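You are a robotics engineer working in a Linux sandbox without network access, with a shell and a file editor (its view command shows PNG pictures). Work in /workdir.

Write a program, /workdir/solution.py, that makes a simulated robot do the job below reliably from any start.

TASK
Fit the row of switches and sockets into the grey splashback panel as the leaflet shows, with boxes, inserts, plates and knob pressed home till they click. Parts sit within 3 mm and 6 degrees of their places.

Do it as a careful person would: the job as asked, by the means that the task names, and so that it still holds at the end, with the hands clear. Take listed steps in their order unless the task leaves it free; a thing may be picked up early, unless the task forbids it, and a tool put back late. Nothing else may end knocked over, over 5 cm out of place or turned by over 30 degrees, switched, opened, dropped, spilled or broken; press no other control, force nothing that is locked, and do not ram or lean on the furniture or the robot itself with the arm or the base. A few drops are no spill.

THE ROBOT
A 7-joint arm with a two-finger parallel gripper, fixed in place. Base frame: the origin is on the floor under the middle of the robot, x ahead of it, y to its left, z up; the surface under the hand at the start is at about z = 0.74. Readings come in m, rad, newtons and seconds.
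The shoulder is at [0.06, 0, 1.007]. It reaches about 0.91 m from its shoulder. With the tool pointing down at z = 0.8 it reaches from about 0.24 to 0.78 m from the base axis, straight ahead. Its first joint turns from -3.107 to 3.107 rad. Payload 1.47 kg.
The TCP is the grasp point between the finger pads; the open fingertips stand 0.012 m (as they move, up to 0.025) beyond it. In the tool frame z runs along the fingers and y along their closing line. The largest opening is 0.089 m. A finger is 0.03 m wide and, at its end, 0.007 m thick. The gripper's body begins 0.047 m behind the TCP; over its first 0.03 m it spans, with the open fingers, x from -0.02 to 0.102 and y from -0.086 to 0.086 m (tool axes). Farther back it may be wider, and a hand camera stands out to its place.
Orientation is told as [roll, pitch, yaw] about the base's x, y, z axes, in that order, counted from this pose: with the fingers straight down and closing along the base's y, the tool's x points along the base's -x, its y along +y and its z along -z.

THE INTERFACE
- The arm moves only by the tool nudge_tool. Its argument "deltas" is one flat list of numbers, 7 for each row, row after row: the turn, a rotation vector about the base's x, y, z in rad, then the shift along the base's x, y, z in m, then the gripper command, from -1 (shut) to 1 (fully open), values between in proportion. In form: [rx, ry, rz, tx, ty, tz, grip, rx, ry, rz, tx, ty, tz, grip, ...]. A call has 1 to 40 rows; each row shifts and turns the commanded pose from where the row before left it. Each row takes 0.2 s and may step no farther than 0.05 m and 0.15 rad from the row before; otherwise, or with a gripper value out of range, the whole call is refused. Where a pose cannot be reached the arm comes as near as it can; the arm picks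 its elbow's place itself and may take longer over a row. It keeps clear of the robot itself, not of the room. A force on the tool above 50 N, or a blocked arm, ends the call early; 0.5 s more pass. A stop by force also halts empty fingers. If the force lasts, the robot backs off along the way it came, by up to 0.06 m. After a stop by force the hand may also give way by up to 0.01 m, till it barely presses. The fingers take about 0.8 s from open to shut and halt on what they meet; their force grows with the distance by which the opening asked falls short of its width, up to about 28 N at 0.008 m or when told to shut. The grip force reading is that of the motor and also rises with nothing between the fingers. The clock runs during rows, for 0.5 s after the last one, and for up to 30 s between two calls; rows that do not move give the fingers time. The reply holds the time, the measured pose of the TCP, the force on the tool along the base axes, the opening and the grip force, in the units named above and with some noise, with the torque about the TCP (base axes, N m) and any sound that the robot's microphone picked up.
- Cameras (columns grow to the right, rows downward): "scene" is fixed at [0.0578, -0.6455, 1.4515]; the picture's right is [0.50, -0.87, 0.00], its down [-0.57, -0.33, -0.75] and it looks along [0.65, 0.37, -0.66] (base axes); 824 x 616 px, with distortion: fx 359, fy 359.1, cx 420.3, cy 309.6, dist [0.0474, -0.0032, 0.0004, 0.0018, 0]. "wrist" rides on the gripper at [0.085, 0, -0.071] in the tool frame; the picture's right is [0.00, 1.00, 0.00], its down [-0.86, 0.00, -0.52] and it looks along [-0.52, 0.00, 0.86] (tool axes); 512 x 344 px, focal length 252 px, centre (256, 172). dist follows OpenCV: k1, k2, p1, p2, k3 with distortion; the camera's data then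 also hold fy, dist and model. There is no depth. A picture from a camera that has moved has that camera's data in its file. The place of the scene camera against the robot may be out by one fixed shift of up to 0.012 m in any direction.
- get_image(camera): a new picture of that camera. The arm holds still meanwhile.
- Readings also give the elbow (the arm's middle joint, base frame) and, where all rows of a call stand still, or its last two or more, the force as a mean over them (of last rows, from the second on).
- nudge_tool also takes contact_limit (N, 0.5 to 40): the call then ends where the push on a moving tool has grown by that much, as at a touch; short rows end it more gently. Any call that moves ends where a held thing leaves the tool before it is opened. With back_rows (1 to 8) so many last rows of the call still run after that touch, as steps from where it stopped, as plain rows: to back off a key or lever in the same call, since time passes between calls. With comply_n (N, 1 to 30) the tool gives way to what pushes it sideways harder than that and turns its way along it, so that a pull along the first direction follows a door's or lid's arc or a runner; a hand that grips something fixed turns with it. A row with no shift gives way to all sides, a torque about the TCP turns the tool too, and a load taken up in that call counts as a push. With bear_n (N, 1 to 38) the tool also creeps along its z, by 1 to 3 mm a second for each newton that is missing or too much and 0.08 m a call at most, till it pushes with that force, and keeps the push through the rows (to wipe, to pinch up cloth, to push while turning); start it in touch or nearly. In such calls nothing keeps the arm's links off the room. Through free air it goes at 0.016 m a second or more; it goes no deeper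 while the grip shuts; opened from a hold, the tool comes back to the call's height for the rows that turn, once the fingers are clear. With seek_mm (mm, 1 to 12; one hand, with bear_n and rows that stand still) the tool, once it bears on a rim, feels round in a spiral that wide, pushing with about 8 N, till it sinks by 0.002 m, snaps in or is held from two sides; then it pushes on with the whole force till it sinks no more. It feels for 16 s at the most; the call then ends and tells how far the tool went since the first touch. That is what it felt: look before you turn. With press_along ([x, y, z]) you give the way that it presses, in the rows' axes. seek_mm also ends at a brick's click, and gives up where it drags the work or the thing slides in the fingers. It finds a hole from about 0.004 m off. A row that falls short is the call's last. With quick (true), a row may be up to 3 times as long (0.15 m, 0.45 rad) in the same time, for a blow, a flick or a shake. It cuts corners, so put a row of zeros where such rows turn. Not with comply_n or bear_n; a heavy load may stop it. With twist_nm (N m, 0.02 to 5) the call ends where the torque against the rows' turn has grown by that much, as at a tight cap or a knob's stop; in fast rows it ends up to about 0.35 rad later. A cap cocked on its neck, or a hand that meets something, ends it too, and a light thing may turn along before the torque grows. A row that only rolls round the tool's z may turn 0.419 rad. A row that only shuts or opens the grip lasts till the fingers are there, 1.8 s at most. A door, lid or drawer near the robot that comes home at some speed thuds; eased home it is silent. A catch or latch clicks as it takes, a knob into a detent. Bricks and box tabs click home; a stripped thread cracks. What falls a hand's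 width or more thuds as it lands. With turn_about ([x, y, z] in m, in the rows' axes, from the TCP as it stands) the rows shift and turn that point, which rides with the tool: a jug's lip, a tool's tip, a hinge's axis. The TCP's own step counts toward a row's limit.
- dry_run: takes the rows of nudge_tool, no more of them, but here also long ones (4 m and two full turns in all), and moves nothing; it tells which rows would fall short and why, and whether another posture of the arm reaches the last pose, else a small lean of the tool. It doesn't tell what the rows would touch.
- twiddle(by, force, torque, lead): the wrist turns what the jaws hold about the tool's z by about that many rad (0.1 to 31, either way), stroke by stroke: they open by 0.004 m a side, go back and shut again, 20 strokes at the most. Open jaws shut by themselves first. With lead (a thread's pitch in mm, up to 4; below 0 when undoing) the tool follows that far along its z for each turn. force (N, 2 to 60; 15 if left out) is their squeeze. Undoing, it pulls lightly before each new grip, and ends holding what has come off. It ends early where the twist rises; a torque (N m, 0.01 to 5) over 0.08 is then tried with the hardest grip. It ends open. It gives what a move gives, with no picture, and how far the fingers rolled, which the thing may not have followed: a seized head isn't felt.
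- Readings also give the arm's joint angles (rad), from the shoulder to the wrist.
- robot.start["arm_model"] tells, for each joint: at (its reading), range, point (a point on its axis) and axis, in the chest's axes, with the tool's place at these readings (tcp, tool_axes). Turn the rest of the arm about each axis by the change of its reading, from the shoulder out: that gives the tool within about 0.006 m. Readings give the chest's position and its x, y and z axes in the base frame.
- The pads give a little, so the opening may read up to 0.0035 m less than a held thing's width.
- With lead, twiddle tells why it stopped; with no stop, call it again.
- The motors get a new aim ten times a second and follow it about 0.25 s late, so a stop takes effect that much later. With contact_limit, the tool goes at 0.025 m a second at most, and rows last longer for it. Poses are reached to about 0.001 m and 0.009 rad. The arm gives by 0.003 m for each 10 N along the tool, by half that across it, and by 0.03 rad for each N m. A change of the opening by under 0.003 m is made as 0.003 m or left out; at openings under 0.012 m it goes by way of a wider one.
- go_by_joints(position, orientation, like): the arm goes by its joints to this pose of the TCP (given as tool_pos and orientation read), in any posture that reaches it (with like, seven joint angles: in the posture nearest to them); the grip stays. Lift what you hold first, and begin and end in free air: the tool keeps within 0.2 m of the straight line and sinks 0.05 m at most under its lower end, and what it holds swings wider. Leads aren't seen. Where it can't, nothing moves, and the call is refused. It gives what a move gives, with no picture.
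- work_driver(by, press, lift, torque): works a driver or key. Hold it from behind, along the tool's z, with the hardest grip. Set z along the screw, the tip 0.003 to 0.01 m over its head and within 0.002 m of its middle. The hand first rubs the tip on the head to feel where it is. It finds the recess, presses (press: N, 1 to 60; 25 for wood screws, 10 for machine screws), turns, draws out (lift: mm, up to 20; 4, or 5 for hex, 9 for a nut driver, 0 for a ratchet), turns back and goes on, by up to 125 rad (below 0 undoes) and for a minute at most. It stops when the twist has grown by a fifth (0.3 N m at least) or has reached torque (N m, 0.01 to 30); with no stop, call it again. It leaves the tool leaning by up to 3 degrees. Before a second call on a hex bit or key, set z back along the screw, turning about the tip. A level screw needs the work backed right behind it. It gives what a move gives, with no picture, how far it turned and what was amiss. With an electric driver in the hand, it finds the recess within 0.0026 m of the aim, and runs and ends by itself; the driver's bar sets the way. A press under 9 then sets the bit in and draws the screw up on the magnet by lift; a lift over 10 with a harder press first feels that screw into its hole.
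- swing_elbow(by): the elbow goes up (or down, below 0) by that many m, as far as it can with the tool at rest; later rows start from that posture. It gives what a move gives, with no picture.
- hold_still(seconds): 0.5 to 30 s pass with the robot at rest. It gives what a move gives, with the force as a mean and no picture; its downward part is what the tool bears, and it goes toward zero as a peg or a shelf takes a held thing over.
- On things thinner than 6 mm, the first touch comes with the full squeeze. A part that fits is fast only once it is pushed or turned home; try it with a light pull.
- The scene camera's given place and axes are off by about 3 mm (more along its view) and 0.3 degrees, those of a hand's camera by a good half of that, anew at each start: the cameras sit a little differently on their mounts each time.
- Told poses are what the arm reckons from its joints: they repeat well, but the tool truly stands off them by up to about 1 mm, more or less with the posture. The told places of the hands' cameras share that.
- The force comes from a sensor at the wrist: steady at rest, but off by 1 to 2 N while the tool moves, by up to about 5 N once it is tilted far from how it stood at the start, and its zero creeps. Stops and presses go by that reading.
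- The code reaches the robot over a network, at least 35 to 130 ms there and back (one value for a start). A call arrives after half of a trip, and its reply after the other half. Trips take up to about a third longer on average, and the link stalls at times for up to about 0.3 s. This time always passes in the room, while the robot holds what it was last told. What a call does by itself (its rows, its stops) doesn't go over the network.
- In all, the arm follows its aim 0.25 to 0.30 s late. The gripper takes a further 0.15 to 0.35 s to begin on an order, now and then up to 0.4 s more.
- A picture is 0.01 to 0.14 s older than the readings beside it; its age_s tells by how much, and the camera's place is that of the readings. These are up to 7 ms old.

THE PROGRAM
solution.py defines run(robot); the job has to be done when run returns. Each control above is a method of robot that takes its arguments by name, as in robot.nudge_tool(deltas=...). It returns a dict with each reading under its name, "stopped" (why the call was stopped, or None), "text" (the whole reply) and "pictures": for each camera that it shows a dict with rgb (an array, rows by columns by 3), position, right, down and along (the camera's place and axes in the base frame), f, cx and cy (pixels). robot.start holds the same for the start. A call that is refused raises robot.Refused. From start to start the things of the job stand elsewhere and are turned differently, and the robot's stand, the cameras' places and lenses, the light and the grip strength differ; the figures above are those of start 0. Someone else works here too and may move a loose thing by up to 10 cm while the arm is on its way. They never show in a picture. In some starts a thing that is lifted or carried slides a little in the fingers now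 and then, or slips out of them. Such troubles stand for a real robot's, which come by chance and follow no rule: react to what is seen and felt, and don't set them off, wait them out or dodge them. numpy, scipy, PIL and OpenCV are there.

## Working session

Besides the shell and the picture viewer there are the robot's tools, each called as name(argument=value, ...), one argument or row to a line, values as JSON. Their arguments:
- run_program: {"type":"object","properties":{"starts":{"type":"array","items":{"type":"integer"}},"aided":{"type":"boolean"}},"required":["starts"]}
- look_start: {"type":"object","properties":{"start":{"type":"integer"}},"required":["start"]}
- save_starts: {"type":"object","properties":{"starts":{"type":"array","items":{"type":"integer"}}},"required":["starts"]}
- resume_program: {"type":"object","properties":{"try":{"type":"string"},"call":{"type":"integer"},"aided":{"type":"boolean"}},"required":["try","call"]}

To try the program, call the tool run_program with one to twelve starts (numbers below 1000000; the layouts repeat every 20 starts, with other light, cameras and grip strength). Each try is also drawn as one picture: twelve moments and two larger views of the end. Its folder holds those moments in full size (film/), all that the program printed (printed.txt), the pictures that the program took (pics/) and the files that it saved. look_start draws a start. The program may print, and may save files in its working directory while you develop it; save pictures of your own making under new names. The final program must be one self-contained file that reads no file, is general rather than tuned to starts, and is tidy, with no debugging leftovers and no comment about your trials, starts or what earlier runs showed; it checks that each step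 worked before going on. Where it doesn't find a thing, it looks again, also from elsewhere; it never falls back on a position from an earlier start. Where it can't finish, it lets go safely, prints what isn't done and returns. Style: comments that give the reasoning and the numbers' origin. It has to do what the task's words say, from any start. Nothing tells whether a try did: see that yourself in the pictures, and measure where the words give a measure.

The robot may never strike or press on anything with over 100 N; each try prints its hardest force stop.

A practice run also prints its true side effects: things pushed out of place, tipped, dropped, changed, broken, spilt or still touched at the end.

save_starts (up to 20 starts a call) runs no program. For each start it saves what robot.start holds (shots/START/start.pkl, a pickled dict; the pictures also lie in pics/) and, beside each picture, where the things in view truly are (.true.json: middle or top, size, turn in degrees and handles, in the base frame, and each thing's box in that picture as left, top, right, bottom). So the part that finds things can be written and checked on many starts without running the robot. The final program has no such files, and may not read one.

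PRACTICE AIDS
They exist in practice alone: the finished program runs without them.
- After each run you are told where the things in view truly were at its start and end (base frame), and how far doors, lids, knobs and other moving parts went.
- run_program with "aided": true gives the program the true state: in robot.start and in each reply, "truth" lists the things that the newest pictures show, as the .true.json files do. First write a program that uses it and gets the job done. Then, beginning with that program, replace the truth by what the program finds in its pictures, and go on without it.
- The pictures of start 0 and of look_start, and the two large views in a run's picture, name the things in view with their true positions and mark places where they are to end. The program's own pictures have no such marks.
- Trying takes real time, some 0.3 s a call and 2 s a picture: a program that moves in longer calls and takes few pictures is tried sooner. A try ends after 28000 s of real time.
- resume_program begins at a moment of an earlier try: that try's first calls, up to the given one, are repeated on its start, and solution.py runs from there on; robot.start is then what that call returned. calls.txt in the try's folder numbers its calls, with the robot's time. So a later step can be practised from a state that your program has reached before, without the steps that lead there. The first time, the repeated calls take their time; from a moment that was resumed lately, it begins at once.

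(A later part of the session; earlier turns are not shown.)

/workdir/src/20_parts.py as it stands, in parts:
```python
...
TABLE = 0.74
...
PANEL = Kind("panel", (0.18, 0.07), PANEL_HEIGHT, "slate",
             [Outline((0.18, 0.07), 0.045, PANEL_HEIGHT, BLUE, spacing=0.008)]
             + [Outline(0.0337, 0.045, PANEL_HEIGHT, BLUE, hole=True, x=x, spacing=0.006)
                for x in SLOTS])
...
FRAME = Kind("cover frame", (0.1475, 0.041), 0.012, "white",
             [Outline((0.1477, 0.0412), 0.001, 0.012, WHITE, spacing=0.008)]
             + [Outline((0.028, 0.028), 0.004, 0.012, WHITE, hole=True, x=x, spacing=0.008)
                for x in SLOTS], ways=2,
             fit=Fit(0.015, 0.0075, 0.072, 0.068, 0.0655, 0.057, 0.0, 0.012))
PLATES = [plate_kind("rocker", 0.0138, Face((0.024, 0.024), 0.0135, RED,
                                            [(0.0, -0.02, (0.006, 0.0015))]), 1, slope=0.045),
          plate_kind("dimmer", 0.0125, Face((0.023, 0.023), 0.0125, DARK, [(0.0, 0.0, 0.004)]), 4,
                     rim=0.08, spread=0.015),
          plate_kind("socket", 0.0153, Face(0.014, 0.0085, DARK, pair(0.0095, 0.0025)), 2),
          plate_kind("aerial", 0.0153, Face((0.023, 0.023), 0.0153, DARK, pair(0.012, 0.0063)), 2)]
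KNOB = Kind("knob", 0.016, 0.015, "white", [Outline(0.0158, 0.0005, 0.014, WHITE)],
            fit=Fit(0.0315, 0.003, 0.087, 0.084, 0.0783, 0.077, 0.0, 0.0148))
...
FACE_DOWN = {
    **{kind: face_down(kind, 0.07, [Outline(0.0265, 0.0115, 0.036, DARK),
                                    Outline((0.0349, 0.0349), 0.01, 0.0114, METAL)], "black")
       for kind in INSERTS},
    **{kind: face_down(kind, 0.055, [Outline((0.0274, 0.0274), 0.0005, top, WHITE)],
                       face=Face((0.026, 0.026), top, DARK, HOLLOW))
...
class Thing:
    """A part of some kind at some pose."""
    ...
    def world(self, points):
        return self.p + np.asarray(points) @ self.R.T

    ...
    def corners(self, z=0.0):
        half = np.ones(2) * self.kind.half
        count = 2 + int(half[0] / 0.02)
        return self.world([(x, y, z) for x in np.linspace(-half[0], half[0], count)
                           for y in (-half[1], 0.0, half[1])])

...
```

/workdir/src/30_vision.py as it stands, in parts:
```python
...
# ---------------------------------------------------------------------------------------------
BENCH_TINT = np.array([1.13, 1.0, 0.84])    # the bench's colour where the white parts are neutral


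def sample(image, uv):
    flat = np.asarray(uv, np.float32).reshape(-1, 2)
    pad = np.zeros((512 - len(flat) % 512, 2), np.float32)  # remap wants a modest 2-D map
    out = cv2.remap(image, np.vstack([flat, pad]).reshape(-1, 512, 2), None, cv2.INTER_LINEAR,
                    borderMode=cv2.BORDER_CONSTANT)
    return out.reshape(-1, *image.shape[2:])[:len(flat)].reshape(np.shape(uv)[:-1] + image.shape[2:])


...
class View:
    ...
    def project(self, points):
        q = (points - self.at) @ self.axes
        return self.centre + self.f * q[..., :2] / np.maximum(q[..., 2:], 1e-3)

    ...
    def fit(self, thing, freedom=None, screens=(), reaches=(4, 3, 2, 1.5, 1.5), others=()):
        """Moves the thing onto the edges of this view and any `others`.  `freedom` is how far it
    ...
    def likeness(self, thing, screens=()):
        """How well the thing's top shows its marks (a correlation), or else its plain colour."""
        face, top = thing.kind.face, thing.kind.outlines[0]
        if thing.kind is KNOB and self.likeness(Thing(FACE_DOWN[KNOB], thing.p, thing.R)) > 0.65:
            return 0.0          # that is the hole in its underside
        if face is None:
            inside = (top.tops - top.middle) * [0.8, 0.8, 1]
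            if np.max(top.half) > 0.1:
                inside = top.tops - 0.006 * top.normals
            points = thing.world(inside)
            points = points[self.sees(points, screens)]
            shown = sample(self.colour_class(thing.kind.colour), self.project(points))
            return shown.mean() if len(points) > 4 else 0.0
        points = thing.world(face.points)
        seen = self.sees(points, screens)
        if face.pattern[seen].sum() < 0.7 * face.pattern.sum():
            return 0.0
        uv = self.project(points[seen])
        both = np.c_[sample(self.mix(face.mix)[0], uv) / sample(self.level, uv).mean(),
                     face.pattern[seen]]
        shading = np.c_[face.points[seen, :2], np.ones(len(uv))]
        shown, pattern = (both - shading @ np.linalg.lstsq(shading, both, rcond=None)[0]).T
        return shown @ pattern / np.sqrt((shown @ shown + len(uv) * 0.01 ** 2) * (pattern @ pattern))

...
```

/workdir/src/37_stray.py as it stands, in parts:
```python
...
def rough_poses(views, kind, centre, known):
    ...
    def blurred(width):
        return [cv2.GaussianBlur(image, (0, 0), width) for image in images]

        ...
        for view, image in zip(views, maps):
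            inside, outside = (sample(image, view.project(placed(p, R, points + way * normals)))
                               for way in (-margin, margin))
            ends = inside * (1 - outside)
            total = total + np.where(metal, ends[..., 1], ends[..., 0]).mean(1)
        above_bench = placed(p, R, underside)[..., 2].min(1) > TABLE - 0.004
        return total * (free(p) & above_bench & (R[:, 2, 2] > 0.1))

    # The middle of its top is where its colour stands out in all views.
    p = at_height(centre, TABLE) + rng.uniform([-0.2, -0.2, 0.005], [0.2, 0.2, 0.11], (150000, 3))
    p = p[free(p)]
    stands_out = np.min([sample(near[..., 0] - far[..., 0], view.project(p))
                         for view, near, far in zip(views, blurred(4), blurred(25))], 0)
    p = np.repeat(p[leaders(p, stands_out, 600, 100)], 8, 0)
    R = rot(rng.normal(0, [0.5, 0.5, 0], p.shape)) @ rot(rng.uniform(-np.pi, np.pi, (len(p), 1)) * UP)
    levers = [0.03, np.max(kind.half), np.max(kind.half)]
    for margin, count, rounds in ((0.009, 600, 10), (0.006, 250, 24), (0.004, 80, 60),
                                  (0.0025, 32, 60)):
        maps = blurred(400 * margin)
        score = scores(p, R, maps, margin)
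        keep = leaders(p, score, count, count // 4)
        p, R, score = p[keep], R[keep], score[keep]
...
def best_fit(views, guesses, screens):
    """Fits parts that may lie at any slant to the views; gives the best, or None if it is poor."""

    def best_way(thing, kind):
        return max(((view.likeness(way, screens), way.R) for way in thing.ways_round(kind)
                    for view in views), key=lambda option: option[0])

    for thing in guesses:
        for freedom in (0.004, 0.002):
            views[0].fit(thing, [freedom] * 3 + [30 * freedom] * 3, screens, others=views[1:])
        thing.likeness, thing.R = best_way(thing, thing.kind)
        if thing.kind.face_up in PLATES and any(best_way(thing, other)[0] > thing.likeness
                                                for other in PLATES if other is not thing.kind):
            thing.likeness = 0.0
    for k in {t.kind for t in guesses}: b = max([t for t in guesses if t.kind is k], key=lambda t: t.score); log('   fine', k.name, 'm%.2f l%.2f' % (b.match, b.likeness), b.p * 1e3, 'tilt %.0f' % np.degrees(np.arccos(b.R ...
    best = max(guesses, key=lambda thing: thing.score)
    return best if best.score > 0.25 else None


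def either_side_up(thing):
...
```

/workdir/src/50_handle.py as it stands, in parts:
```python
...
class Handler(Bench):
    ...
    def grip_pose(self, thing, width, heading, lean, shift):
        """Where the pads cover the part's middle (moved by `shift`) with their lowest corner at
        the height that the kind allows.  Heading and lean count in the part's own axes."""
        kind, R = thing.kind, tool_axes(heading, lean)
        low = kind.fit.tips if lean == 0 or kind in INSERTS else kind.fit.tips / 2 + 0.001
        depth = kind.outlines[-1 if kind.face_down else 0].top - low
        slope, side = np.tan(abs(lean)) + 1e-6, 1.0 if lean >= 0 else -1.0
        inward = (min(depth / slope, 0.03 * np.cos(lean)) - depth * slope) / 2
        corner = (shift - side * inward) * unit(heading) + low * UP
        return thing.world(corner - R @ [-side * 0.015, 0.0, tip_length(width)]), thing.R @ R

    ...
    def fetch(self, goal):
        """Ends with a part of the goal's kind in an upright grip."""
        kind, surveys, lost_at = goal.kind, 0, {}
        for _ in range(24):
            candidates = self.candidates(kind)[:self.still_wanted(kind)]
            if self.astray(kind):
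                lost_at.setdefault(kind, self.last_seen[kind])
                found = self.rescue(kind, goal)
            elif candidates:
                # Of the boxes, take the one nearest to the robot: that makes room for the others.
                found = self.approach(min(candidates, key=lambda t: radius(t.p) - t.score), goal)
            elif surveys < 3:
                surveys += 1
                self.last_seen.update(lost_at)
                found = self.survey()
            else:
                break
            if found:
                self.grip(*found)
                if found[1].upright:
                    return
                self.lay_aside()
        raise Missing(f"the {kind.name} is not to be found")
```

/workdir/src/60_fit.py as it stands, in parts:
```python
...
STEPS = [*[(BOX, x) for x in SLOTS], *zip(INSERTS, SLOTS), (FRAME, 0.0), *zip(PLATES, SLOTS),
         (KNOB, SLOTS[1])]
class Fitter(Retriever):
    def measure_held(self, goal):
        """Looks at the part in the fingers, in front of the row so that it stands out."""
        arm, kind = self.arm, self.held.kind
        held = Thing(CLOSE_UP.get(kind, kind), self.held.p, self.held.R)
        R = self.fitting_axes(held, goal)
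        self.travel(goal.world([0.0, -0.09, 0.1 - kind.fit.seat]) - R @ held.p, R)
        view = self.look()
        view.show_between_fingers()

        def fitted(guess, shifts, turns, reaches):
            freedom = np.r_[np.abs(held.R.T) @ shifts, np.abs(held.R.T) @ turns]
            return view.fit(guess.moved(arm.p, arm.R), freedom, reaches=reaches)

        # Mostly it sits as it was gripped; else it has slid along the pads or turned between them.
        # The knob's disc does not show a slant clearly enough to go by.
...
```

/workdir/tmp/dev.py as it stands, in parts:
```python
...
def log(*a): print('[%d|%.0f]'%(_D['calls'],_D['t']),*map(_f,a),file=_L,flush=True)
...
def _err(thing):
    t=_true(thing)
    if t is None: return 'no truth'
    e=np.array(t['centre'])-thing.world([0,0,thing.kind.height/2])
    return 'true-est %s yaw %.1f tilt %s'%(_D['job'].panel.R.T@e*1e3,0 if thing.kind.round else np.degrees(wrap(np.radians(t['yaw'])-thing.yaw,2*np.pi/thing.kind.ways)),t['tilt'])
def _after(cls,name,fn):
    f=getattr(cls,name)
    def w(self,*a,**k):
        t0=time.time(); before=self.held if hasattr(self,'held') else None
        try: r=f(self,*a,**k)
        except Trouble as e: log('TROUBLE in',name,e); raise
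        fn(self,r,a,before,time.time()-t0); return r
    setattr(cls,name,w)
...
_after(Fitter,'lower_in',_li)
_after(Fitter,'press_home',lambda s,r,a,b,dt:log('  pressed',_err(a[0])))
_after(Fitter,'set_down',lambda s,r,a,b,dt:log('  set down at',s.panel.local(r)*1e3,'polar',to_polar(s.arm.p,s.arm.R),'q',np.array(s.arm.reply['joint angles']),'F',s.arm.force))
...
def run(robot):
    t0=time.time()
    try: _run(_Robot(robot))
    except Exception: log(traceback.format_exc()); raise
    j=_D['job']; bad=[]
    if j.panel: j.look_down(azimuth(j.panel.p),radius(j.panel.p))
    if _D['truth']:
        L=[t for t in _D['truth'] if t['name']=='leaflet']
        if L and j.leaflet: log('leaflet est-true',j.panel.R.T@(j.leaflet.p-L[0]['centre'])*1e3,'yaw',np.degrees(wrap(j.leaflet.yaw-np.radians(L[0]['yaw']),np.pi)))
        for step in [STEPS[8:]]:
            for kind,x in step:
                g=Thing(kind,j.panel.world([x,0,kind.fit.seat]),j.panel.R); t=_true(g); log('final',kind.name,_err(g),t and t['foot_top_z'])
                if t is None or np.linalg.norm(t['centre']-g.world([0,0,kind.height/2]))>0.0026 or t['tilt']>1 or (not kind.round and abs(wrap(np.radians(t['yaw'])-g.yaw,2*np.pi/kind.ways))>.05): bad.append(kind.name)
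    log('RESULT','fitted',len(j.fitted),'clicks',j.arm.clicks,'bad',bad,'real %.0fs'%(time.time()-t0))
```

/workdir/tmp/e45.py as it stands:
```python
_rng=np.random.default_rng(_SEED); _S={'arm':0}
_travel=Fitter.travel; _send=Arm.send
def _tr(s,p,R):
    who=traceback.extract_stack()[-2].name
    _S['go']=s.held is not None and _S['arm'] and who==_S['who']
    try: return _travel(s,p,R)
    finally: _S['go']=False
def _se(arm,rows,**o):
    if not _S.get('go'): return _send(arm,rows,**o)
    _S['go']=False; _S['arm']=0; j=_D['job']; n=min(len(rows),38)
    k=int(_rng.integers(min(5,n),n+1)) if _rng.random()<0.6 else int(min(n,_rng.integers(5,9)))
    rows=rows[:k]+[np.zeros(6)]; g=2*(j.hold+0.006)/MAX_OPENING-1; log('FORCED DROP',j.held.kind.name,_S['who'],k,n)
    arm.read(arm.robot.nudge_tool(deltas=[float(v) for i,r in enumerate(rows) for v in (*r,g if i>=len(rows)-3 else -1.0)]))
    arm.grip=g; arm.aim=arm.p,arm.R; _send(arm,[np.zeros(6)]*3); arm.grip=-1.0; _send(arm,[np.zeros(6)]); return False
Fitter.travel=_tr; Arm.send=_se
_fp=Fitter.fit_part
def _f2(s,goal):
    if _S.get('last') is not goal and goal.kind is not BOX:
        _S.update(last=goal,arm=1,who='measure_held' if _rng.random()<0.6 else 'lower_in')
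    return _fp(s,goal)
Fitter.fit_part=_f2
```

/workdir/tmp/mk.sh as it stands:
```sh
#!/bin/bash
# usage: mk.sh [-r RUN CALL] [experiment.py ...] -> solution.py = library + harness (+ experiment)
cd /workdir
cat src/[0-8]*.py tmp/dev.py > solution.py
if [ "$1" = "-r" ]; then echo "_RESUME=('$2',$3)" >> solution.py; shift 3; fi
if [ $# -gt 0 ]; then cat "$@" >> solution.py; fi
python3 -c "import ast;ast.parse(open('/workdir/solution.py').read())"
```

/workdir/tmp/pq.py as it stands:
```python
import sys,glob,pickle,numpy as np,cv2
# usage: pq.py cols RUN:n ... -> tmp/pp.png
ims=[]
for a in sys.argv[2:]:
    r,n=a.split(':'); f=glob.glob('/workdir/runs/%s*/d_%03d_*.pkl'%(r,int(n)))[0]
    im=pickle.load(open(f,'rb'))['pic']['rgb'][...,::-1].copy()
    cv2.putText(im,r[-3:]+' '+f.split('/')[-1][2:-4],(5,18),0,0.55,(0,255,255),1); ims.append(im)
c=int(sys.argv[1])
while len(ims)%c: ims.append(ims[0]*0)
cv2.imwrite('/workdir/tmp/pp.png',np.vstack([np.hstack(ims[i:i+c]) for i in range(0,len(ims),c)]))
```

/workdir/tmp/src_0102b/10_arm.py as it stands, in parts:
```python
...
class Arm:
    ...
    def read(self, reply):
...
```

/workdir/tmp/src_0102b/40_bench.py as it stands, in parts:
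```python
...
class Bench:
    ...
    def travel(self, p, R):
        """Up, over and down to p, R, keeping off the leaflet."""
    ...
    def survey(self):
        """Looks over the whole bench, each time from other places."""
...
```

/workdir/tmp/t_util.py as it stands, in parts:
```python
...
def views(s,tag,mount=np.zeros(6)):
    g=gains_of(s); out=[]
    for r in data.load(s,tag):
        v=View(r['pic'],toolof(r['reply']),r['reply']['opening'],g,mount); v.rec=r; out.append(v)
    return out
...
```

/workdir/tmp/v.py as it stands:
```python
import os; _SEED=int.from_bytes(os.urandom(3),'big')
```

View /workdir/start0/pics/000_scene.png

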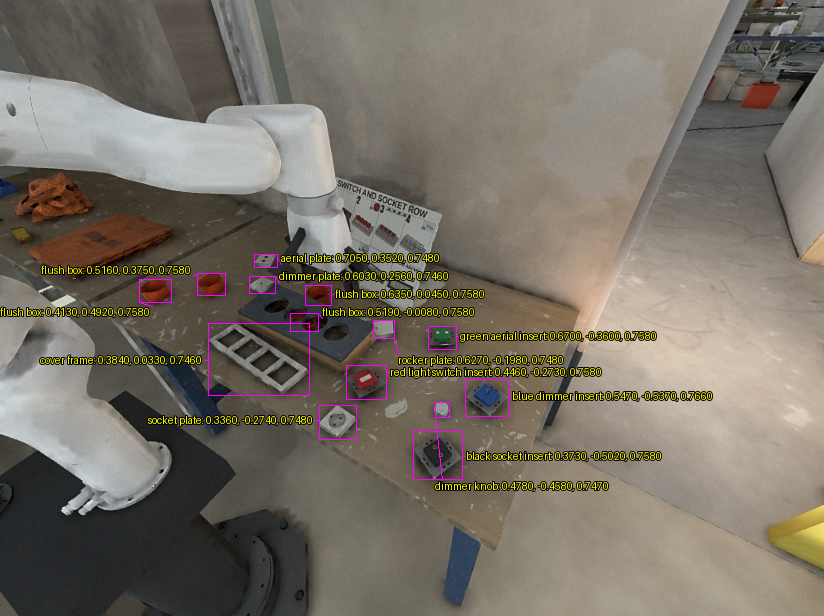

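```bash
cd /workdir && echo "_SEED=None" > tmp/v.py && python3 - <<'E'
s=open('/workdir/tmp/dev.py').read()
s=s.replace("for step in [STEPS[8:]]:","for step in [STEPS[8:]]:")
s=s.replace("_after(Fitter,'press_home',lambda s,r,a,b,dt:log('  pressed',_err(a[0])))","_after(Fitter,'press_home',lambda s,r,a,b,dt:log('  pressed',a[0].kind.name,_err(a[0])))")
open('/workdir/tmp/dev.py','w').write(s)
E
tmp/mk.sh tmp/v.py tmp/e45.py && echo ok
```

```text
ok
```

run_program(
  starts=[244,245,247,249],
  aided=true,
)

```text
start 244: the program ran to its end; ended at 1015 s after 521 calls; force stops 0; side effects: none; picture: runs/103_start244/film.png
truly, at the start (base frame, m): cover frame middle [0.309, 0.232, 0.746], turned -44.0 degrees; flush box middle [0.431, 0.452, 0.758], turned 41.0 degrees; flush box middle [0.006, 0.522, 0.758], turned 167.0 degrees; flush box middle [0.229, 0.567, 0.758], turned -75.0 degrees; flush box middle [0.103, 0.44, 0.758], turned 126.0 degrees; red light switch insert middle [0.478, 0.082, 0.758], turned -19.0 degrees; blue dimmer insert middle [0.524, 0.37, 0.766], turned -62.0 degrees; black socket insert middle [0.749, 0.044, 0.758], turned 39.0 degrees; green aerial insert middle [0.536, -0.021, 0.758], turned -94.0 degrees; rocker plate middle [0.644, 0.102, 0.748], turned -32.0 degrees; dimmer plate middle [0.379, 0.545, 0.746], turned -37.0 degrees; socket plate middle [0.7, 0.187, 0.748], turned -150.0 degrees; aerial plate middle [0.179, 0.691, 0.748], turned -104.0 degrees; dimmer knob middle [0.545, 0.235, 0.747], turned -118.0 degrees
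truly, at the end (base frame, m): 
the red insert has slipped out of the fingers
the blue insert has slipped out of the fingers
the fingers did not take the black insert as they should
the black insert has slipped out of the fingers
the green insert has slipped out of the fingers
the cover frame has slipped out of the fingers
the fingers met something on their way to the upturned cover frame
the fingers met something on their way to the upturned cover frame
the fingers met something on their way to the upturned cover frame
the fingers met something on their way to the upturned cover frame
the fingers met something on their way to the upturned cover frame
the fingers met something on their way to the upturned cover frame
the fingers met something on their way to the upturned cover frame
giving up after eight attempts
Not fitted: cover frame, rocker plate, dimmer plate, socket plate, aerial plate, knob

start 245: the program ran to its end; ended at 936 s after 475 calls; force stops 0; side effects: none; picture: runs/103_start245/film.png
truly, at the start (base frame, m): cover frame middle [0.272, 0.281, 0.746], turned -45.0 degrees; flush box middle [0.057, 0.448, 0.758], turned -92.0 degrees; flush box middle [-0.036, 0.537, 0.758], turned -30.0 degrees; flush box middle [0.416, 0.482, 0.758], turned 136.0 degrees; flush box middle [0.245, 0.546, 0.758], turned -124.0 degrees; red light switch insert middle [0.554, 0.338, 0.758], turned 143.0 degrees; blue dimmer insert middle [0.418, 0.081, 0.766], turned -77.0 degrees; black socket insert middle [0.6, 0.209, 0.758], turned -175.0 degrees; green aerial insert middle [0.496, -0.021, 0.758], turned 69.0 degrees; rocker plate middle [0.735, 0.283, 0.748], turned -133.0 degrees; dimmer plate middle [0.052, 0.635, 0.746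], turned -119.0 degrees; socket plate middle [0.749, 0.107, 0.748], turned -151.0 degrees; aerial plate middle [0.213, 0.788, 0.748], turned 4.0 degrees; dimmer knob middle [0.562, 0.038, 0.747], turned -160.0 degrees
truly, at the end (base frame, m): cover frame middle [0.267, 0.245, 0.746], turned -45.0 degrees; red light switch insert middle [0.305, 0.427, 0.793], turned 135.0 degrees; blue dimmer insert middle [0.355, 0.377, 0.801], turned -45.0 degrees; black socket insert middle [0.406, 0.327, 0.793], turned 135.0 degrees; green aerial insert middle [0.456, 0.277, 0.793], turned 135.0 degrees; rocker plate middle [0.735, 0.283, 0.748], turned -133.0 degrees; dimmer plate middle [0.052, 0.635, 0.746], turned -119.0 degrees; socket plate middle [0.749, 0.107, 0.748], turned -151.0 degrees; aerial plate middle [0.213, 0.788, 0.748], turned 4.0 degrees; dimmer knob middle [0.562, 0.038, 0.747], turned -160.0 degrees; leaflet middle [0.61, 0.592, 0.873], turned -48.0 degrees
the fingers did not take the box as they should
the red insert has slipped out of the fingers
the blue insert has slipped out of the fingers
the black insert has slipped out of the fingers
the green insert has slipped out of the fingers
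the cover frame has slipped out of the fingers
the fingers met something on their way to the upturned cover frame
the fingers met something on their way to the upturned cover frame
the fingers met something on their way to the upturned cover frame
the fingers met something on their way to the upturned cover frame
the fingers met something on their way to the upturned cover frame
the fingers met something on their way to the upturned cover frame
the fingers met something on their way to the upturned cover frame
giving up after eight attempts
Not fitted: cover frame, rocker plate, dimmer plate, socket plate, aerial plate, knob

start 247: the program ran to its end; ended at 859 s after 411 calls; force stops 0; side effects: none; picture: runs/103_start247/film.png
truly, at the start (base frame, m): cover frame middle [0.437, 0.261, 0.746], turned -48.0 degrees; flush box middle [0.201, 0.443, 0.758], turned -41.0 degrees; flush box middle [0.267, 0.655, 0.758], turned 41.0 degrees; flush box middle [0.497, 0.542, 0.758], turned 49.0 degrees; flush box middle [0.077, 0.603, 0.758], turned 168.0 degrees; red light switch insert middle [0.668, 0.212, 0.758], turned 147.0 degrees; blue dimmer insert middle [0.604, 0.095, 0.766], turned -147.0 degrees; black socket insert middle [0.825, 0.268, 0.758], turned 72.0 degrees; green aerial insert middle [0.856, 0.09, 0.758], turned -105.0 degrees; rocker plate middle [0.726, 0.109, 0.748], turned -18.0 degrees; dimmer plate middle [0.421, 0.655, 0.746], turned -97.0 degrees; socket plate middle [0.789, -0.069, 0.748], turned 4.0 degrees; aerial plate middle [0.279, 0.516, 0.748], turned 3.0 degrees; dimmer knob middle [0.732, 0.005, 0.747], turned -44.0 degrees
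truly, at the end (base frame, m): cover frame middle [0.437, 0.261, 0.746], turned -48.0 degrees; flush box middle [0.562, 0.312, 0.78], turned 13.0 degrees; flush box middle [0.512, 0.362, 0.78], turned 42.0 degrees; flush box middle [0.461, 0.413, 0.78], turned 124.0 degrees; red light switch insert middle [0.411, 0.463, 0.793], turned 135.0 degrees; blue dimmer insert middle [0.467, 0.244, 0.782], turned -15.0 degrees; black socket insert middle [0.825, 0.268, 0.758], turned 72.0 degrees; green aerial insert middle [0.856, 0.09, 0.758], turned -105.0 degrees; rocker plate middle [0.726, 0.109, 0.748], turned -18.0 degrees; dimmer plate middle [0.421, 0.655, 0.746], turned -97.0 degrees; socket plate middle [0.789, -0.069, 0.748], turned 4.0 degrees; aerial plate middle [0.279, 0.516, 0.748], turned 3.0 degrees; dimmer knob middle [0.732, 0.005, 0.747], turned -44.0 degrees; leaflet middle [0.659, 0.666, 0.873], turned -46.0 degrees
the red insert has slipped out of the fingers
the blue insert has slipped out of the fingers
the fingers met something on their way to the upturned blue insert
the blue insert is not to be found
Not fitted: blue insert, black insert, green insert, cover frame, rocker plate, dimmer plate, socket plate, aerial plate, knob

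start 249: the program ran to its end; ended at 1677 s after 885 calls; force stops 0; side effects: none; picture: runs/103_start249/film.png
truly, at the start (base frame, m): cover frame middle [0.277, 0.226, 0.746], turned -50.0 degrees; flush box middle [0.122, 0.393, 0.758], turned -62.0 degrees; flush box middle [0.181, 0.537, 0.758], turned 121.0 degrees; flush box middle [0.291, 0.766, 0.758], turned -124.0 degrees; flush box middle [0.104, 0.777, 0.758], turned 35.0 degrees; red light switch insert middle [0.523, 0.202, 0.758], turned -119.0 degrees; blue dimmer insert middle [0.623, 0.121, 0.766], turned -132.0 degrees; black socket insert middle [0.747, 0.167, 0.758], turned 109.0 degrees; green aerial insert middle [0.451, 0.055, 0.758], turned -38.0 degrees; rocker plate middle [0.488, 0.457, 0.748], turned -116.0 degrees; dimmer plate middle [0.347, 0.578, 0.746], turned -22.0 degrees; socket plate middle [0.588, 0.33, 0.748], turned 160.0 degrees; aerial plate middle [0.14, 0.662, 0.748], turned 91.0 degrees; dimmer knob middle [0.562, 0.042, 0.747], turned 18.0 degrees; leaflet middle [0.55, 0.639, 0.873], turned -47.0 degrees
truly, at the end (base frame, m): cover frame middle [0.345, 0.388, 0.803], turned -45.0 degrees; blue dimmer insert middle [0.32, 0.413, 0.801], turned 135.0 degrees; black socket insert middle [0.37, 0.362, 0.793], turned 135.0 degrees; rocker plate middle [0.27, 0.463, 0.812], turned -45.0 degrees; dimmer plate middle [0.32, 0.413, 0.81], turned 135.0 degrees; socket plate middle [0.37, 0.362, 0.812], turned 135.0 degrees; aerial plate middle [0.42, 0.312, 0.812], turned 135.0 degrees; dimmer knob middle [0.357, 0.202, 0.747], turned -23.0 degrees; leaflet middle [0.55, 0.639, 0.873], turned -47.0 degrees
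truly, parts that move: mailer right front ear turns from 90 (shut) to 0 (open) degrees: -0 at the start, -0 to -0 on the way, -0 at the end; mailer front wall turns from 90 (shut) to 0 (open) degrees: 0 at the start, 0 to 0 on the way, 0 at the end
the red insert has slipped out of the fingers
the blue insert has slipped out of the fingers
the black insert has slipped out of the fingers
the green insert has slipped out of the fingers
the cover frame has slipped out of the fingers
the rocker plate has slipped out of the fingers
the dimmer plate has slipped out of the fingers
the socket plate has slipped out of the fingers
the aerial plate has slipped out of the fingers
the knob has slipped out of the fingers
the knob is not to be found
Not fitted: knob
```

```bash
cd /workdir && for s in 244 245 247 249; do echo == $s; grep -n "FORCED\|rescue\|grasp\|PRINT\|approach\|DROP\|STOPPED\|set down" runs/103*$s/log.txt | tail -$([ $s = 244 -o $s = 245 ] && echo 25 || echo 12) | head -12 | cut -c1-250; ls runs/103*$s | grep find_stray | tail -40 | head -3| tr '\n' ' '; ls runs/103*$s | grep find_stray | tail -1; done
```

```text
== 244
182:[390|724] PRINT the fingers met something on their way to the upturned cover frame
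188:[401|749] rescue cover frame ('upturned cover frame', 0.84, array([   7.3, -155.1,    0.3]), np.float64(0.11278240502791065), 'no truth')
189:[401|749]   grasp (array([ 0.8,  0.3,  0.8,  0. , -0. , -0.1]), 31.0, False)
191:[405|758] PRINT the fingers met something on their way to the upturned cover frame
197:[416|783] rescue cover frame ('cover frame', 0.83, array([   7.7, -154.4,   -1.4]), np.float64(1.2589865107401574), 'true-est [-1.1  0.1  1.4] yaw 0.2 tilt 180')
198:[424|798] approach cover frame NOT THERE
203:[434|824] rescue cover frame ('upturned cover frame', 0.84, array([   7.5, -154.5,    0.2]), np.float64(0.12849022762796009), 'true-est [-0.9  0.4 -0.1] yaw 0.2 tilt 180')
204:[434|824]   grasp (array([ 0.8,  0.3,  0.8,  0. ,  0. , -0.1]), 31.0, False)
206:[438|833] PRINT the fingers met something on their way to the upturned cover frame
212:[449|858] rescue cover frame ('upturned cover frame', 0.83, array([   7.3, -153.9,    0.2]), np.float64(0.13829889038459947), 'true-est [-0.7  1.2 -0.2] yaw 0.3 tilt 180')
213:[449|858]   grasp (array([ 0.8,  0.3,  0.8,  0. ,  0. , -0.1]), 31.0, False)
215:[453|867] PRINT the fingers met something on their way to the upturned cover frame
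d_083_find_stray.pkl d_084_find_stray.pkl d_085_find_stray.pkl d_130_find_stray.pkl
== 245
163:[358|670] rescue cover frame ('cover frame', 0.83, array([  -3.7, -160.5,   -1.9]), np.float64(3.5523571987990565), 'no truth')
164:[366|687] approach cover frame NOT THERE
169:[376|712] rescue cover frame ('upturned cover frame', 0.82, array([  -3.7, -160.2,   -0.2]), np.float64(0.14449536911045685), 'no truth')
170:[376|712]   grasp (array([ 0.9,  0.3,  0.8,  0. ,  0. , -0.1]), 31.0, False)
172:[380|722] PRINT the fingers met something on their way to the upturned cover frame
178:[391|747] rescue cover frame ('upturned cover frame', 0.81, array([  -4. , -159.6,   -0.2]), np.float64(0.17864400121170682), 'no truth')
179:[391|747]   grasp (array([ 0.9,  0.3,  0.8,  0. , -0. , -0.1]), 31.0, False)
181:[395|756] PRINT the fingers met something on their way to the upturned cover frame
187:[406|781] rescue cover frame ('upturned cover frame', 0.84, array([  -4.1, -158.9,   -0.2]), np.float64(0.09275744696954093), 'no truth')
188:[406|781]   grasp (array([ 0.9,  0.3,  0.8,  0. , -0. , -0.1]), 31.0, False)
190:[410|790] PRINT the fingers met something on their way to the upturned cover frame
196:[421|816] rescue cover frame ('upturned cover frame', 0.85, array([  -4.4, -157.9,   -0. ]), np.float64(0.055371956082961214), 'no truth')
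d_064_find_stray.pkl d_065_find_stray.pkl d_066_find_stray.pkl d_107_find_stray.pkl
== 247
94:[213|415] PRINT the blue insert has slipped out of the fingers
98:[220|424] rescue blue insert None
102:[252|497] rescue blue insert None
108:[288|582] rescue blue insert ('upturned blue insert', 0.3, array([  84.1, -127.1,   38. ]), np.float64(50.825390080737954), 'true-est [11.1  0.8 -6.9] yaw 22.4 tilt 88')
109:[288|582]   grasp (array([ 0.6,  0.5,  0.8, -0.3,  0. , -2.6]), 86.0, False)
111:[292|594] PRINT the fingers met something on their way to the upturned blue insert
117:[303|619] rescue blue insert None
121:[335|686] rescue blue insert None
127:[371|774] rescue blue insert None
133:[407|854] rescue blue insert None
134:[407|854] PRINT the blue insert is not to be found
135:[409|856] PRINT Not fitted: blue insert, black insert, green insert, cover frame, rocker plate, dimmer plate, socket plate, aerial plate, knob
d_033_find_stray.pkl d_034_find_stray.pkl d_035_find_stray.pkl d_133_find_stray.pkl
== 249
362:[822|1554] approach knob NOT THERE
363:[824|1556] approach knob NOT THERE
366:[831|1568] approach knob NOT THERE
369:[838|1582] approach knob NOT THERE
372:[845|1593] approach knob NOT THERE
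374:[852|1608] approach knob NOT THERE
378:[859|1621] approach knob NOT THERE
382:[866|1630] approach knob NOT THERE
385:[873|1650] approach knob NOT THERE
388:[880|1663] approach knob NOT THERE
389:[880|1663] PRINT the knob is not to be found
390:[882|1665] PRINT Not fitted: knob
d_076_find_stray.pkl d_080_find_stray.pkl d_081_find_stray.pkl d_131_find_stray.pkl
```

```bash
cd /workdir && grep -n "knob" runs/103*249/log.txt | tail -32 | head -18 | cut -c1-200;  ls runs/103*249 | grep "^d_" | tail -48 | head -12 | tr '\n' ' '; python3 tmp/pq.py 3 103_start244:84 103_start244:86 103_start245:67 103_start247:33 103_start247:34 103_start247:35 103_start249:128 103_start249:130 103_start249:131
```

```text
322:[722|1354]    fine knob m0.82 l1.00 [356.2 201.7 741.3] tilt 5
323:[722|1354]    fine upturned knob m0.82 l0.98 [356.2 201.7 741.3] tilt 5
324:[726|1362]    fine knob m0.97 l1.00 [356.8 202.3 741.7] tilt 1
325:[726|1362]    fine upturned knob m0.97 l0.93 [356.8 202.3 741.7] tilt 1
326:[726|1362] rescue knob ('knob', 0.97, array([ 139.2, -123.2,    1.6]), np.float64(1.3274250472434608), 'true-est [ 0.2 -0.2 -2.2] yaw 0.0 tilt 180')
327:[728|1364] approach knob NOT THERE
328:[735|1379] approach knob NOT THERE
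329:[745|1394] approach knob NOT THERE
330:[748|1404] approach knob NOT THERE
331:[750|1410] approach knob NOT THERE
333:[759|1431] approach knob NOT THERE
335:[767|1445] approach knob NOT THERE
339:[775|1456] approach knob NOT THERE
342:[782|1468] approach knob NOT THERE
347:[790|1485] approach knob NOT THERE
349:[797|1498] approach knob NOT THERE
354:[805|1515] approach knob NOT THERE
357:[813|1538] approach knob NOT THERE
d_116_find_stray.pkl d_117_find_stray.pkl d_118_find_stray.pkl d_119_find_stray.pkl d_120_find_stray.pkl d_121_find_stray.pkl d_122_find_stray.pkl d_123_find_stray.pkl d_124_approach.pkl d_125_measure_held.pkl d_126_approach.pkl d_127_find_stray.pkl 
```

View /workdir/tmp/pp.png

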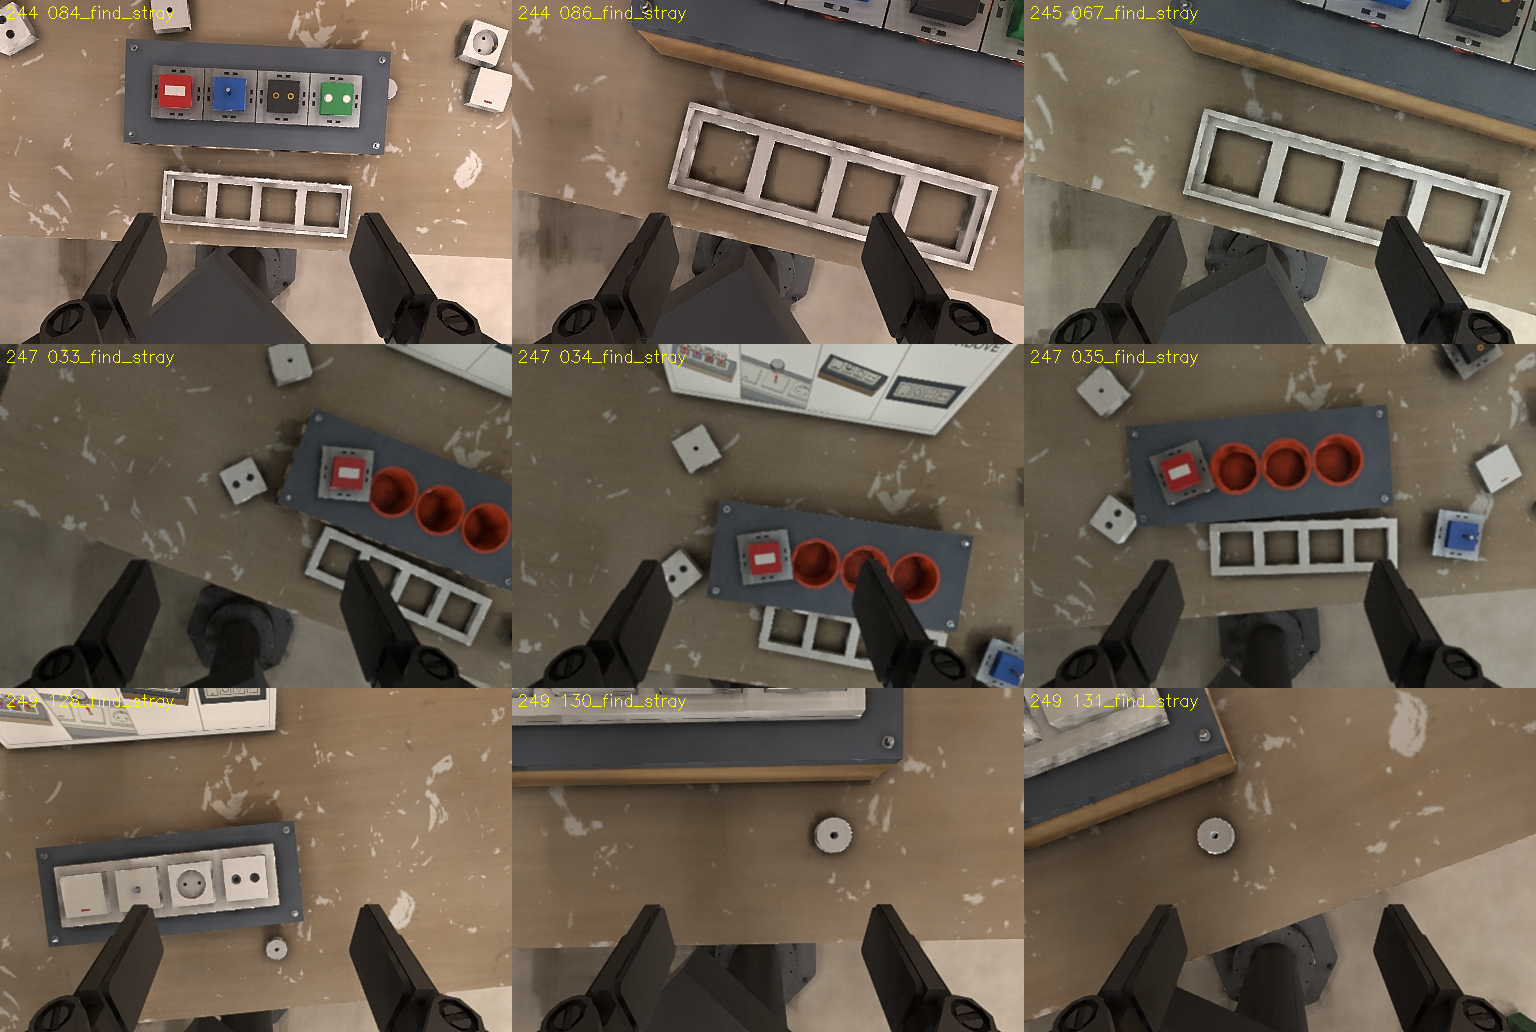

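```bash
cd /workdir && sed -n '172,192p' runs/103*244/log.txt | cut -c1-250; grep -nE "^(38[7-9]|390)\b" runs/103*244/calls.txt | cut -c1-600; head -c 600 runs/103*244/calls.txt; grep -h "upturned cover frame'" runs/09*/log.txt | cut -c1-200 | head; grep -h -A3 "upturned cover frame'" runs/09*/log.txt | grep "grasp\|grip" | cut -c1-200
```

```text
[375|690] TROUBLE in measure_held the cover frame has slipped out of the fingers
[375|690] PRINT the cover frame has slipped out of the fingers
[375|690] SNAP 375 fit_part cover frame
[382|699]    fine cover frame m0.85 l1.00 [274.7 235.9 737.9] tilt 4
[382|699]    fine upturned cover frame m0.84 l1.00 [275.3 236.4 741.8] tilt 4
[386|715]    fine cover frame m0.83 l0.98 [275.3 236.1 738.6] tilt 2
[386|715]    fine upturned cover frame m0.86 l0.98 [275.3 236.3 740.2] tilt 0
[386|715] rescue cover frame ('upturned cover frame', 0.84, array([   7.3, -155.8,    0.3]), np.float64(0.10014579486326229), 'true-est [-0.7  0.3 -0.2] yaw 0.2 tilt 180')
[386|715]   grasp (array([ 0.8,  0.3,  0.8,  0. ,  0. , -0.1]), 31.0, False)
[390|724] TROUBLE in grip the fingers met something on their way to the upturned cover frame
[390|724] PRINT the fingers met something on their way to the upturned cover frame
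[390|724] SNAP 390 fit_part cover frame
[397|733]    fine cover frame m0.94 l1.00 [275.  236.3 738.2] tilt 4
[397|733]    fine upturned cover frame m0.94 l1.00 [275.1 236.5 741. ] tilt 2
[401|749]    fine cover frame m0.85 l0.99 [275.9 236.6 738.5] tilt 1
[401|749]    fine upturned cover frame m0.86 l0.99 [275.8 236.8 740.2] tilt 0
[401|749] rescue cover frame ('upturned cover frame', 0.84, array([   7.3, -155.1,    0.3]), np.float64(0.11278240502791065), 'no truth')
[401|749]   grasp (array([ 0.8,  0.3,  0.8,  0. , -0. , -0.1]), 31.0, False)
[405|758] TROUBLE in grip the fingers met something on their way to the upturned cover frame
[405|758] PRINT the fingers met something on their way to the upturned cover frame
[405|758] SNAP 405 fit_part cover frame
387:387 718.0 s nudge_tool
388:388 720.0 s nudge_tool
389:389 723.0 s nudge_tool
390:390 724.1 s nudge_tool
1 0.9 s nudge_tool
2 4.2 s go_by_joints
3 6.1 s nudge_tool
4 6.1 s get_image
5 8.4 s nudge_tool
6 8.5 s get_image
7 11.2 s nudge_tool
8 11.2 s get_image
9 15.3 s nudge_tool
10 15.4 s get_image
11 19.0 s nudge_tool
12 19.1 s get_image
13 22.8 s nudge_tool
14 22.8 s get_image
15 26.5 s nudge_tool
16 26.6 s get_image
17 28.4 s nudge_tool
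18 30.1 s nudge_tool
19 31.9 s nudge_tool
20 32.7 s nudge_tool
21 34.7 s nudge_tool
22 37.9 s nudge_tool
23 38.0 s get_image
24 42.9 s nudge_tool
25 43.0 s get_image
26 48.0 s nudge_tool
27 48.0 s get_image
28 52.1 s nudge_tool
29 52.2 s get_image
30 56.5 s nudge[516|956] rescue cover frame ('upturned cover frame', 0.86, array([ -15.9, -200.2,    0. ]), np.float64(0.06545717706134295), 'no truth')
[516|956] rescue cover frame ('upturned cover frame', 0.84, array([ -15.9, -200.2,    0. ]), np.float64(0.15039575164472324), 'no truth')
[516|956]   grasp (array([-0. ,  0.4,  0.8,  0.2, -0.5, -2.7]), 31.0)
[520|968]   grip 16.0 F [-0.2  0.4  3.8] q [ 1.6 -0.5 -1.7  3.   0.4 -0.4  2. ]
[516|956]   grasp (array([-0. ,  0.4,  0.8,  0.2, -0.5, -2.7]), 31.0)
[520|968]   grip 16.0 F [0.2 0.5 4.5] q [ 1.6 -0.5 -1.7  3.   0.4 -0.4  2.1]
```

```bash
cd /workdir && python3 - <<'E'
def sub(f,a,b):
    s=open(f).read(); assert s.count(a)==1,(f,a,s.count(a)); open(f,'w').write(s.replace(a,b))
sub('src/50_handle.py','''        depth = kind.outlines[-1 if kind.face_down else 0].top - low
''','''        depth = max(kind.outlines[-1 if kind.face_down else 0].top - low, 0.0005)
''')
sub('src/37_stray.py','''        if thing.kind.face_up in PLATES and any(best_way(thing, other)[0] > thing.likeness
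                                                for other in PLATES if other is not thing.kind):
            thing.likeness = 0.0
''','''        if thing.kind.face_up in PLATES and any(best_way(thing, other)[0] > thing.likeness
                                                for other in PLATES if other is not thing.kind):
            thing.likeness = 0.0
        if thing.kind is KNOB and best_way(thing, FACE_DOWN[KNOB])[0] > KNOB_HOLE:
            thing.likeness = 0.0
        if thing.kind.face_up is FRAME:     # the wrong side up, it only fits sunk into the bench
            thing.match -= 30 * max(TABLE - thing.corners()[:, 2].min(), 0.0)
''')
sub('src/30_vision.py','''        if thing.kind is KNOB and self.likeness(Thing(FACE_DOWN[KNOB], thing.p, thing.R)) > 0.65:
            return 0.0          # that is the hole in its underside
''','''        if thing.kind is KNOB and self.likeness(Thing(FACE_DOWN[KNOB], thing.p, thing.R)) > KNOB_HOLE:
            return 0.0
''')
sub('src/30_vision.py','''BENCH_TINT = np.array([1.13, 1.0, 0.84])    # the bench's colour where the white parts are neutral
''','''BENCH_TINT = np.array([1.13, 1.0, 0.84])    # the bench's colour where the white parts are neutral
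KNOB_HOLE = 0.65            # a knob this like its own underside, with the hole, lies upside down
''')
sub('src/37_stray.py','''    # The middle of its top is where its colour stands out in all views.''','''    # The middle of its top is where its colour stands out in most views.''')
sub('src/37_stray.py','''    stands_out = np.min([sample(near[..., 0] - far[..., 0], view.project(p))
                         for view, near, far in zip(views, blurred(4), blurred(25))], 0)
''','''    shown = [sample(near[..., 0] - far[..., 0], view.project(p))
             for view, near, far in zip(views, blurred(4), blurred(25))]
    stands_out = np.median(shown, 0) + np.min(shown, 0)
''')
sub('src/50_handle.py','''        kind, surveys, lost_at = goal.kind, 0, {}
''','''        kind, lost_at, detours = goal.kind, None, [0.0, -0.2, 0.2]
''')
sub('src/50_handle.py','''                lost_at.setdefault(kind, self.last_seen[kind])
''','''                lost_at = self.last_seen[kind] if lost_at is None else lost_at
''')
sub('src/50_handle.py','''            elif surveys < 3:
                surveys += 1
                self.last_seen.update(lost_at)
                found = self.survey()
''','''            elif detours:
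                detour = detours.pop() * goal.R[:, 0]       # it may have rolled along the bench
                if lost_at is not None:
                    self.last_seen[kind] = lost_at + detour
                found = self.survey()
''')
sub('src/60_fit.py','''        """Looks at the part in the fingers, in front of the row so that it stands out."""''','''        """Looks at the part in the fingers, in front of the panel so that it stands out."""''')
sub('src/60_fit.py','''        self.travel(goal.world([0.0, -0.09, 0.1 - kind.fit.seat]) - R @ held.p, R)
''','''        front = PANEL.half[1] + np.min(kind.half) + 0.005
        self.travel(goal.world([0.0, -front, 0.1 - kind.fit.seat]) - R @ held.p, R)
''')
E
python3 tmp/o2.py 088,089,090 2>&1 | cut -c1-150; python3 tmp/o3.py | grep -v fine
```

```text
088 5 blue insert m0.96 l1.00 tilt 1 true (0, array([ 1., -0.,  0.])) 2s
088 20 dimmer plate m1.00 l0.98 tilt 1 true (0, array([ 1., -0., -0.])) 2s
088 39 cover frame m0.85 l1.00 tilt 3 true (2, array([1., 0., 1.])) 4s
088 50 knob m0.60 l0.99 tilt 54 true (87, array([1., 4., 1.])) 1s
089 7 upturned dimmer plate m0.96 l0.61 tilt 24 true (156, array([ 0.,  1., -0.])) 2s
089 14 upturned aerial plate m0.93 l0.80 tilt 1 true (180, array([ 0.,  2., -0.])) 2s
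089 19 knob m0.48 l1.00 tilt 15 true (26, array([-148.,  115.,    1.])) 1s
089 28 upturned socket plate m0.90 l0.76 tilt 1 true None 2s
089 33 upturned cover frame m0.80 l1.00 tilt 15 true None 4s
089 38 rocker plate m0.92 l0.80 tilt 5 true None 2s
090 20 upturned red insert m0.80 l1.00 tilt 0 true (180, array([-0.,  0., -2.])) 2s
090 33 black insert m0.88 l0.94 tilt 35 true (34, array([-0.,  0., -1.])) 2s
090 40 blue insert m0.92 l1.00 tilt 26 true (25, array([-0., -0., -1.])) 2s
090 51 green insert m0.97 l0.99 tilt 16 true (15, array([ 0., -0., -1.])) 2s
102_start227 ('black insert', 0.9, np.float64(162.3484860643389)) 2.5529589653015137
102_start227 ('black insert', 0.8406404494382023, np.float64(162.2719645409853))
102_start224 ('red insert', np.float64(0.3879320508669662), np.float64(-108.27979798391239)) 2.540189266204834
102_start224 ('red insert', 0.335, np.float64(-115.9274515050167))
102_start225 ('upturned cover frame', 0.7847735592915002, np.float64(185.90333548829042)) 5.86583399772644
102_start225 ('upturned cover frame', np.float32(0.515719), np.float64(185.2585093770877))
```

```bash
cd /workdir && cat tmp/e44.py; grep "SNAP" runs/103*249/log.txt | tail -2;  grep "SNAP" runs/103*247/log.txt | tail -3; echo "_N=1" > tmp/v.py; tmp/mk.sh -r 103_start244 375 tmp/v.py tmp/e44.py
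```

```text
def run(robot):
    j=Fitter(_Robot(robot))
    try:
        for kind,x in STEPS[len(j.fitted):][:_N]:
            j.persist(j.fit_part,Thing(kind,j.panel.world([x,0.0,kind.fit.seat]),j.panel.R))
    except Trouble as e: log('GAVE UP',e)
    except Exception: log(traceback.format_exc())
[703|1323] SNAP 703 fit_part knob
[715|1345] SNAP 715 fit_part knob
[201|390] SNAP 201 fit_part blue insert
[213|415] SNAP 213 fit_part blue insert
[292|594] SNAP 292 fit_part blue insert
```

resume_program(
  try="103_start244",
  call=375,
  aided=true,
)

```text
start 244: the program ran to its end; ended at 897 s after 98 calls; force stops 1, the hardest at 50 N; side effects: none; picture: runs/104_start244/film.png
truly, at the start (base frame, m): cover frame middle [0.309, 0.232, 0.746], turned -44.0 degrees; flush box middle [0.431, 0.452, 0.758], turned 41.0 degrees; flush box middle [0.006, 0.522, 0.758], turned 167.0 degrees; flush box middle [0.229, 0.567, 0.758], turned -75.0 degrees; flush box middle [0.103, 0.44, 0.758], turned 126.0 degrees; red light switch insert middle [0.478, 0.082, 0.758], turned -19.0 degrees; blue dimmer insert middle [0.524, 0.37, 0.766], turned -62.0 degrees; black socket insert middle [0.749, 0.044, 0.758], turned 39.0 degrees; green aerial insert middle [0.536, -0.021, 0.758], turned -94.0 degrees; rocker plate middle [0.644, 0.102, 0.748], turned -32.0 degrees; dimmer plate middle [0.379, 0.545, 0.746], turned -37.0 degrees; socket plate middle [0.7, 0.187, 0.748], turned -150.0 degrees; aerial plate middle [0.179, 0.691, 0.748], turned -104.0 degrees; dimmer knob middle [0.545, 0.235, 0.747], turned -118.0 degrees
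truly, at the end (base frame, m): cover frame middle [0.38, 0.352, 0.803], turned 135.0 degrees; red light switch insert middle [0.305, 0.427, 0.793], turned 135.0 degrees; blue dimmer insert middle [0.355, 0.377, 0.801], turned -45.0 degrees; black socket insert middle [0.406, 0.327, 0.793], turned 135.0 degrees; green aerial insert middle [0.456, 0.277, 0.793], turned -45.0 degrees; rocker plate middle [0.663, 0.125, 0.748], turned -57.0 degrees; dimmer plate middle [0.379, 0.545, 0.746], turned -37.0 degrees; socket plate middle [0.7, 0.187, 0.748], turned -150.0 degrees; aerial plate middle [0.179, 0.691, 0.748], turned -104.0 degrees; dimmer knob middle [0.545, 0.235, 0.747], turned -118.0 degrees; leaflet middle [0.545, 0.644, 0.873], turned -47.0 degrees
the fingers did not take the upturned cover frame as they should
```

```bash
cd /workdir && tmp/L 104 "." 230 | grep -v "fine\|  try"
```

```text
[375|0] SNAP 375 fit_part cover frame
[386|713] rescue cover frame ('upturned cover frame', np.float64(0.74), array([   7.6, -156. ,    4. ]), np.float64(1.5809880158260212), 'true-est [-0.8  0.5 -3.9] yaw 0.3 tilt 180')
[386|713]   grasp (array([ 0.8,  0.3,  0.8, -0. , -0. , -0.1]), 31.0, False)
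[390|722] STOPPED nudge_tool stopped in row 1: the force on the tool passed its limit at 50 N (the readings are from after the stop); the commanded pose is now the measured one
[392|725] TROUBLE in grip the fingers did not take the upturned cover frame as they should
[392|725] PRINT the fingers did not take the upturned cover frame as they should
[392|725] SNAP 392 fit_part cover frame
[403|747] rescue cover frame ('upturned cover frame', np.float64(0.8), array([  -6.3, -155.2,   -0.1]), np.float64(0.1837350202310836), 'true-est [-0.6  0.3  0.2] yaw 0.3 tilt 180')
[403|747]   grasp (array([ 0.9,  0.3,  0.8,  0. ,  0. , -0.1]), 31.0, False)
[407|756]   grip 14.7 F [-0.4 -0.5  1.1] q [ 1.4 -0.  -0.5  2.8 -0.   0.4  0.2]
[410|764]   level -0.1253
[410|764]   set down at [ 141.7 -141.1    0. ] polar [ 0.4  0.4  0.8 -0.  -0.   0.4] q [ 1.3  0.1 -0.8  2.7  0.1  0.4 -0.5] F [-0.5 -0.8  0.8]
[423|789] rescue cover frame ('upturned cover frame', np.float64(0.85), array([ 142.6, -140.8,    0.3]), np.float64(0.1344473206319218), 'true-est [-1.   0.4 -0.2] yaw -0.1 tilt 180')
[423|789]   grasp (array([ 0.4,  0.4,  0.8,  0.2, -0.5, -2.7]), 31.0, False)
[427|802]   grip 14.7 F [-0.3 -1.3  1.1] q [ 2.1 -0.5 -1.8  3.   0.4 -0.4  2.1]
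[430|814]   level 0.8420
[430|814]   set down at [ 297.3 -126.6    0. ] polar [ 0.1  0.4  0.8  0.9 -0.5  1.1] q [ 1.3 -1.6 -2.   2.5 -1.   0.5 -1.1] F [ 0.3 -0.7  0.8]
[450|855] rescue cover frame ('cover frame', np.float64(0.9), array([ 315.9, -178.4,   -0. ]), np.float64(0.34968143205615065), 'true-est [-0.9  0.9  0.1] yaw 0.1 tilt 0')
[452|860] approach #21 cover frame score 1.00 true-est [-1.2  0.4  0.1] yaw 0.3 tilt 0 r 0.42 lean 0.00 twist 1.11 open 31 upright 5.4s
[456|869]   grip 15.0 F [-0.2 -0.5  1.3] q [-0.1  0.2  0.1  2.4 -0.   0.5 -1.1]
[458|874]   match 0.8542 0.8542
[458|874]   held #22 True shift [0.3 0.8 0. ] turn [-0.4 -4.2  0.5] true-est [-0.1 -0.   0.7] yaw 0.1 tilt 0 open 14.7
[464|882]   lower True [0.3 0.4 8.4] F [-0.5 -0.9  0.2]
[469|891]   touch 0.3997
[472|896]   touch 0.2997
```

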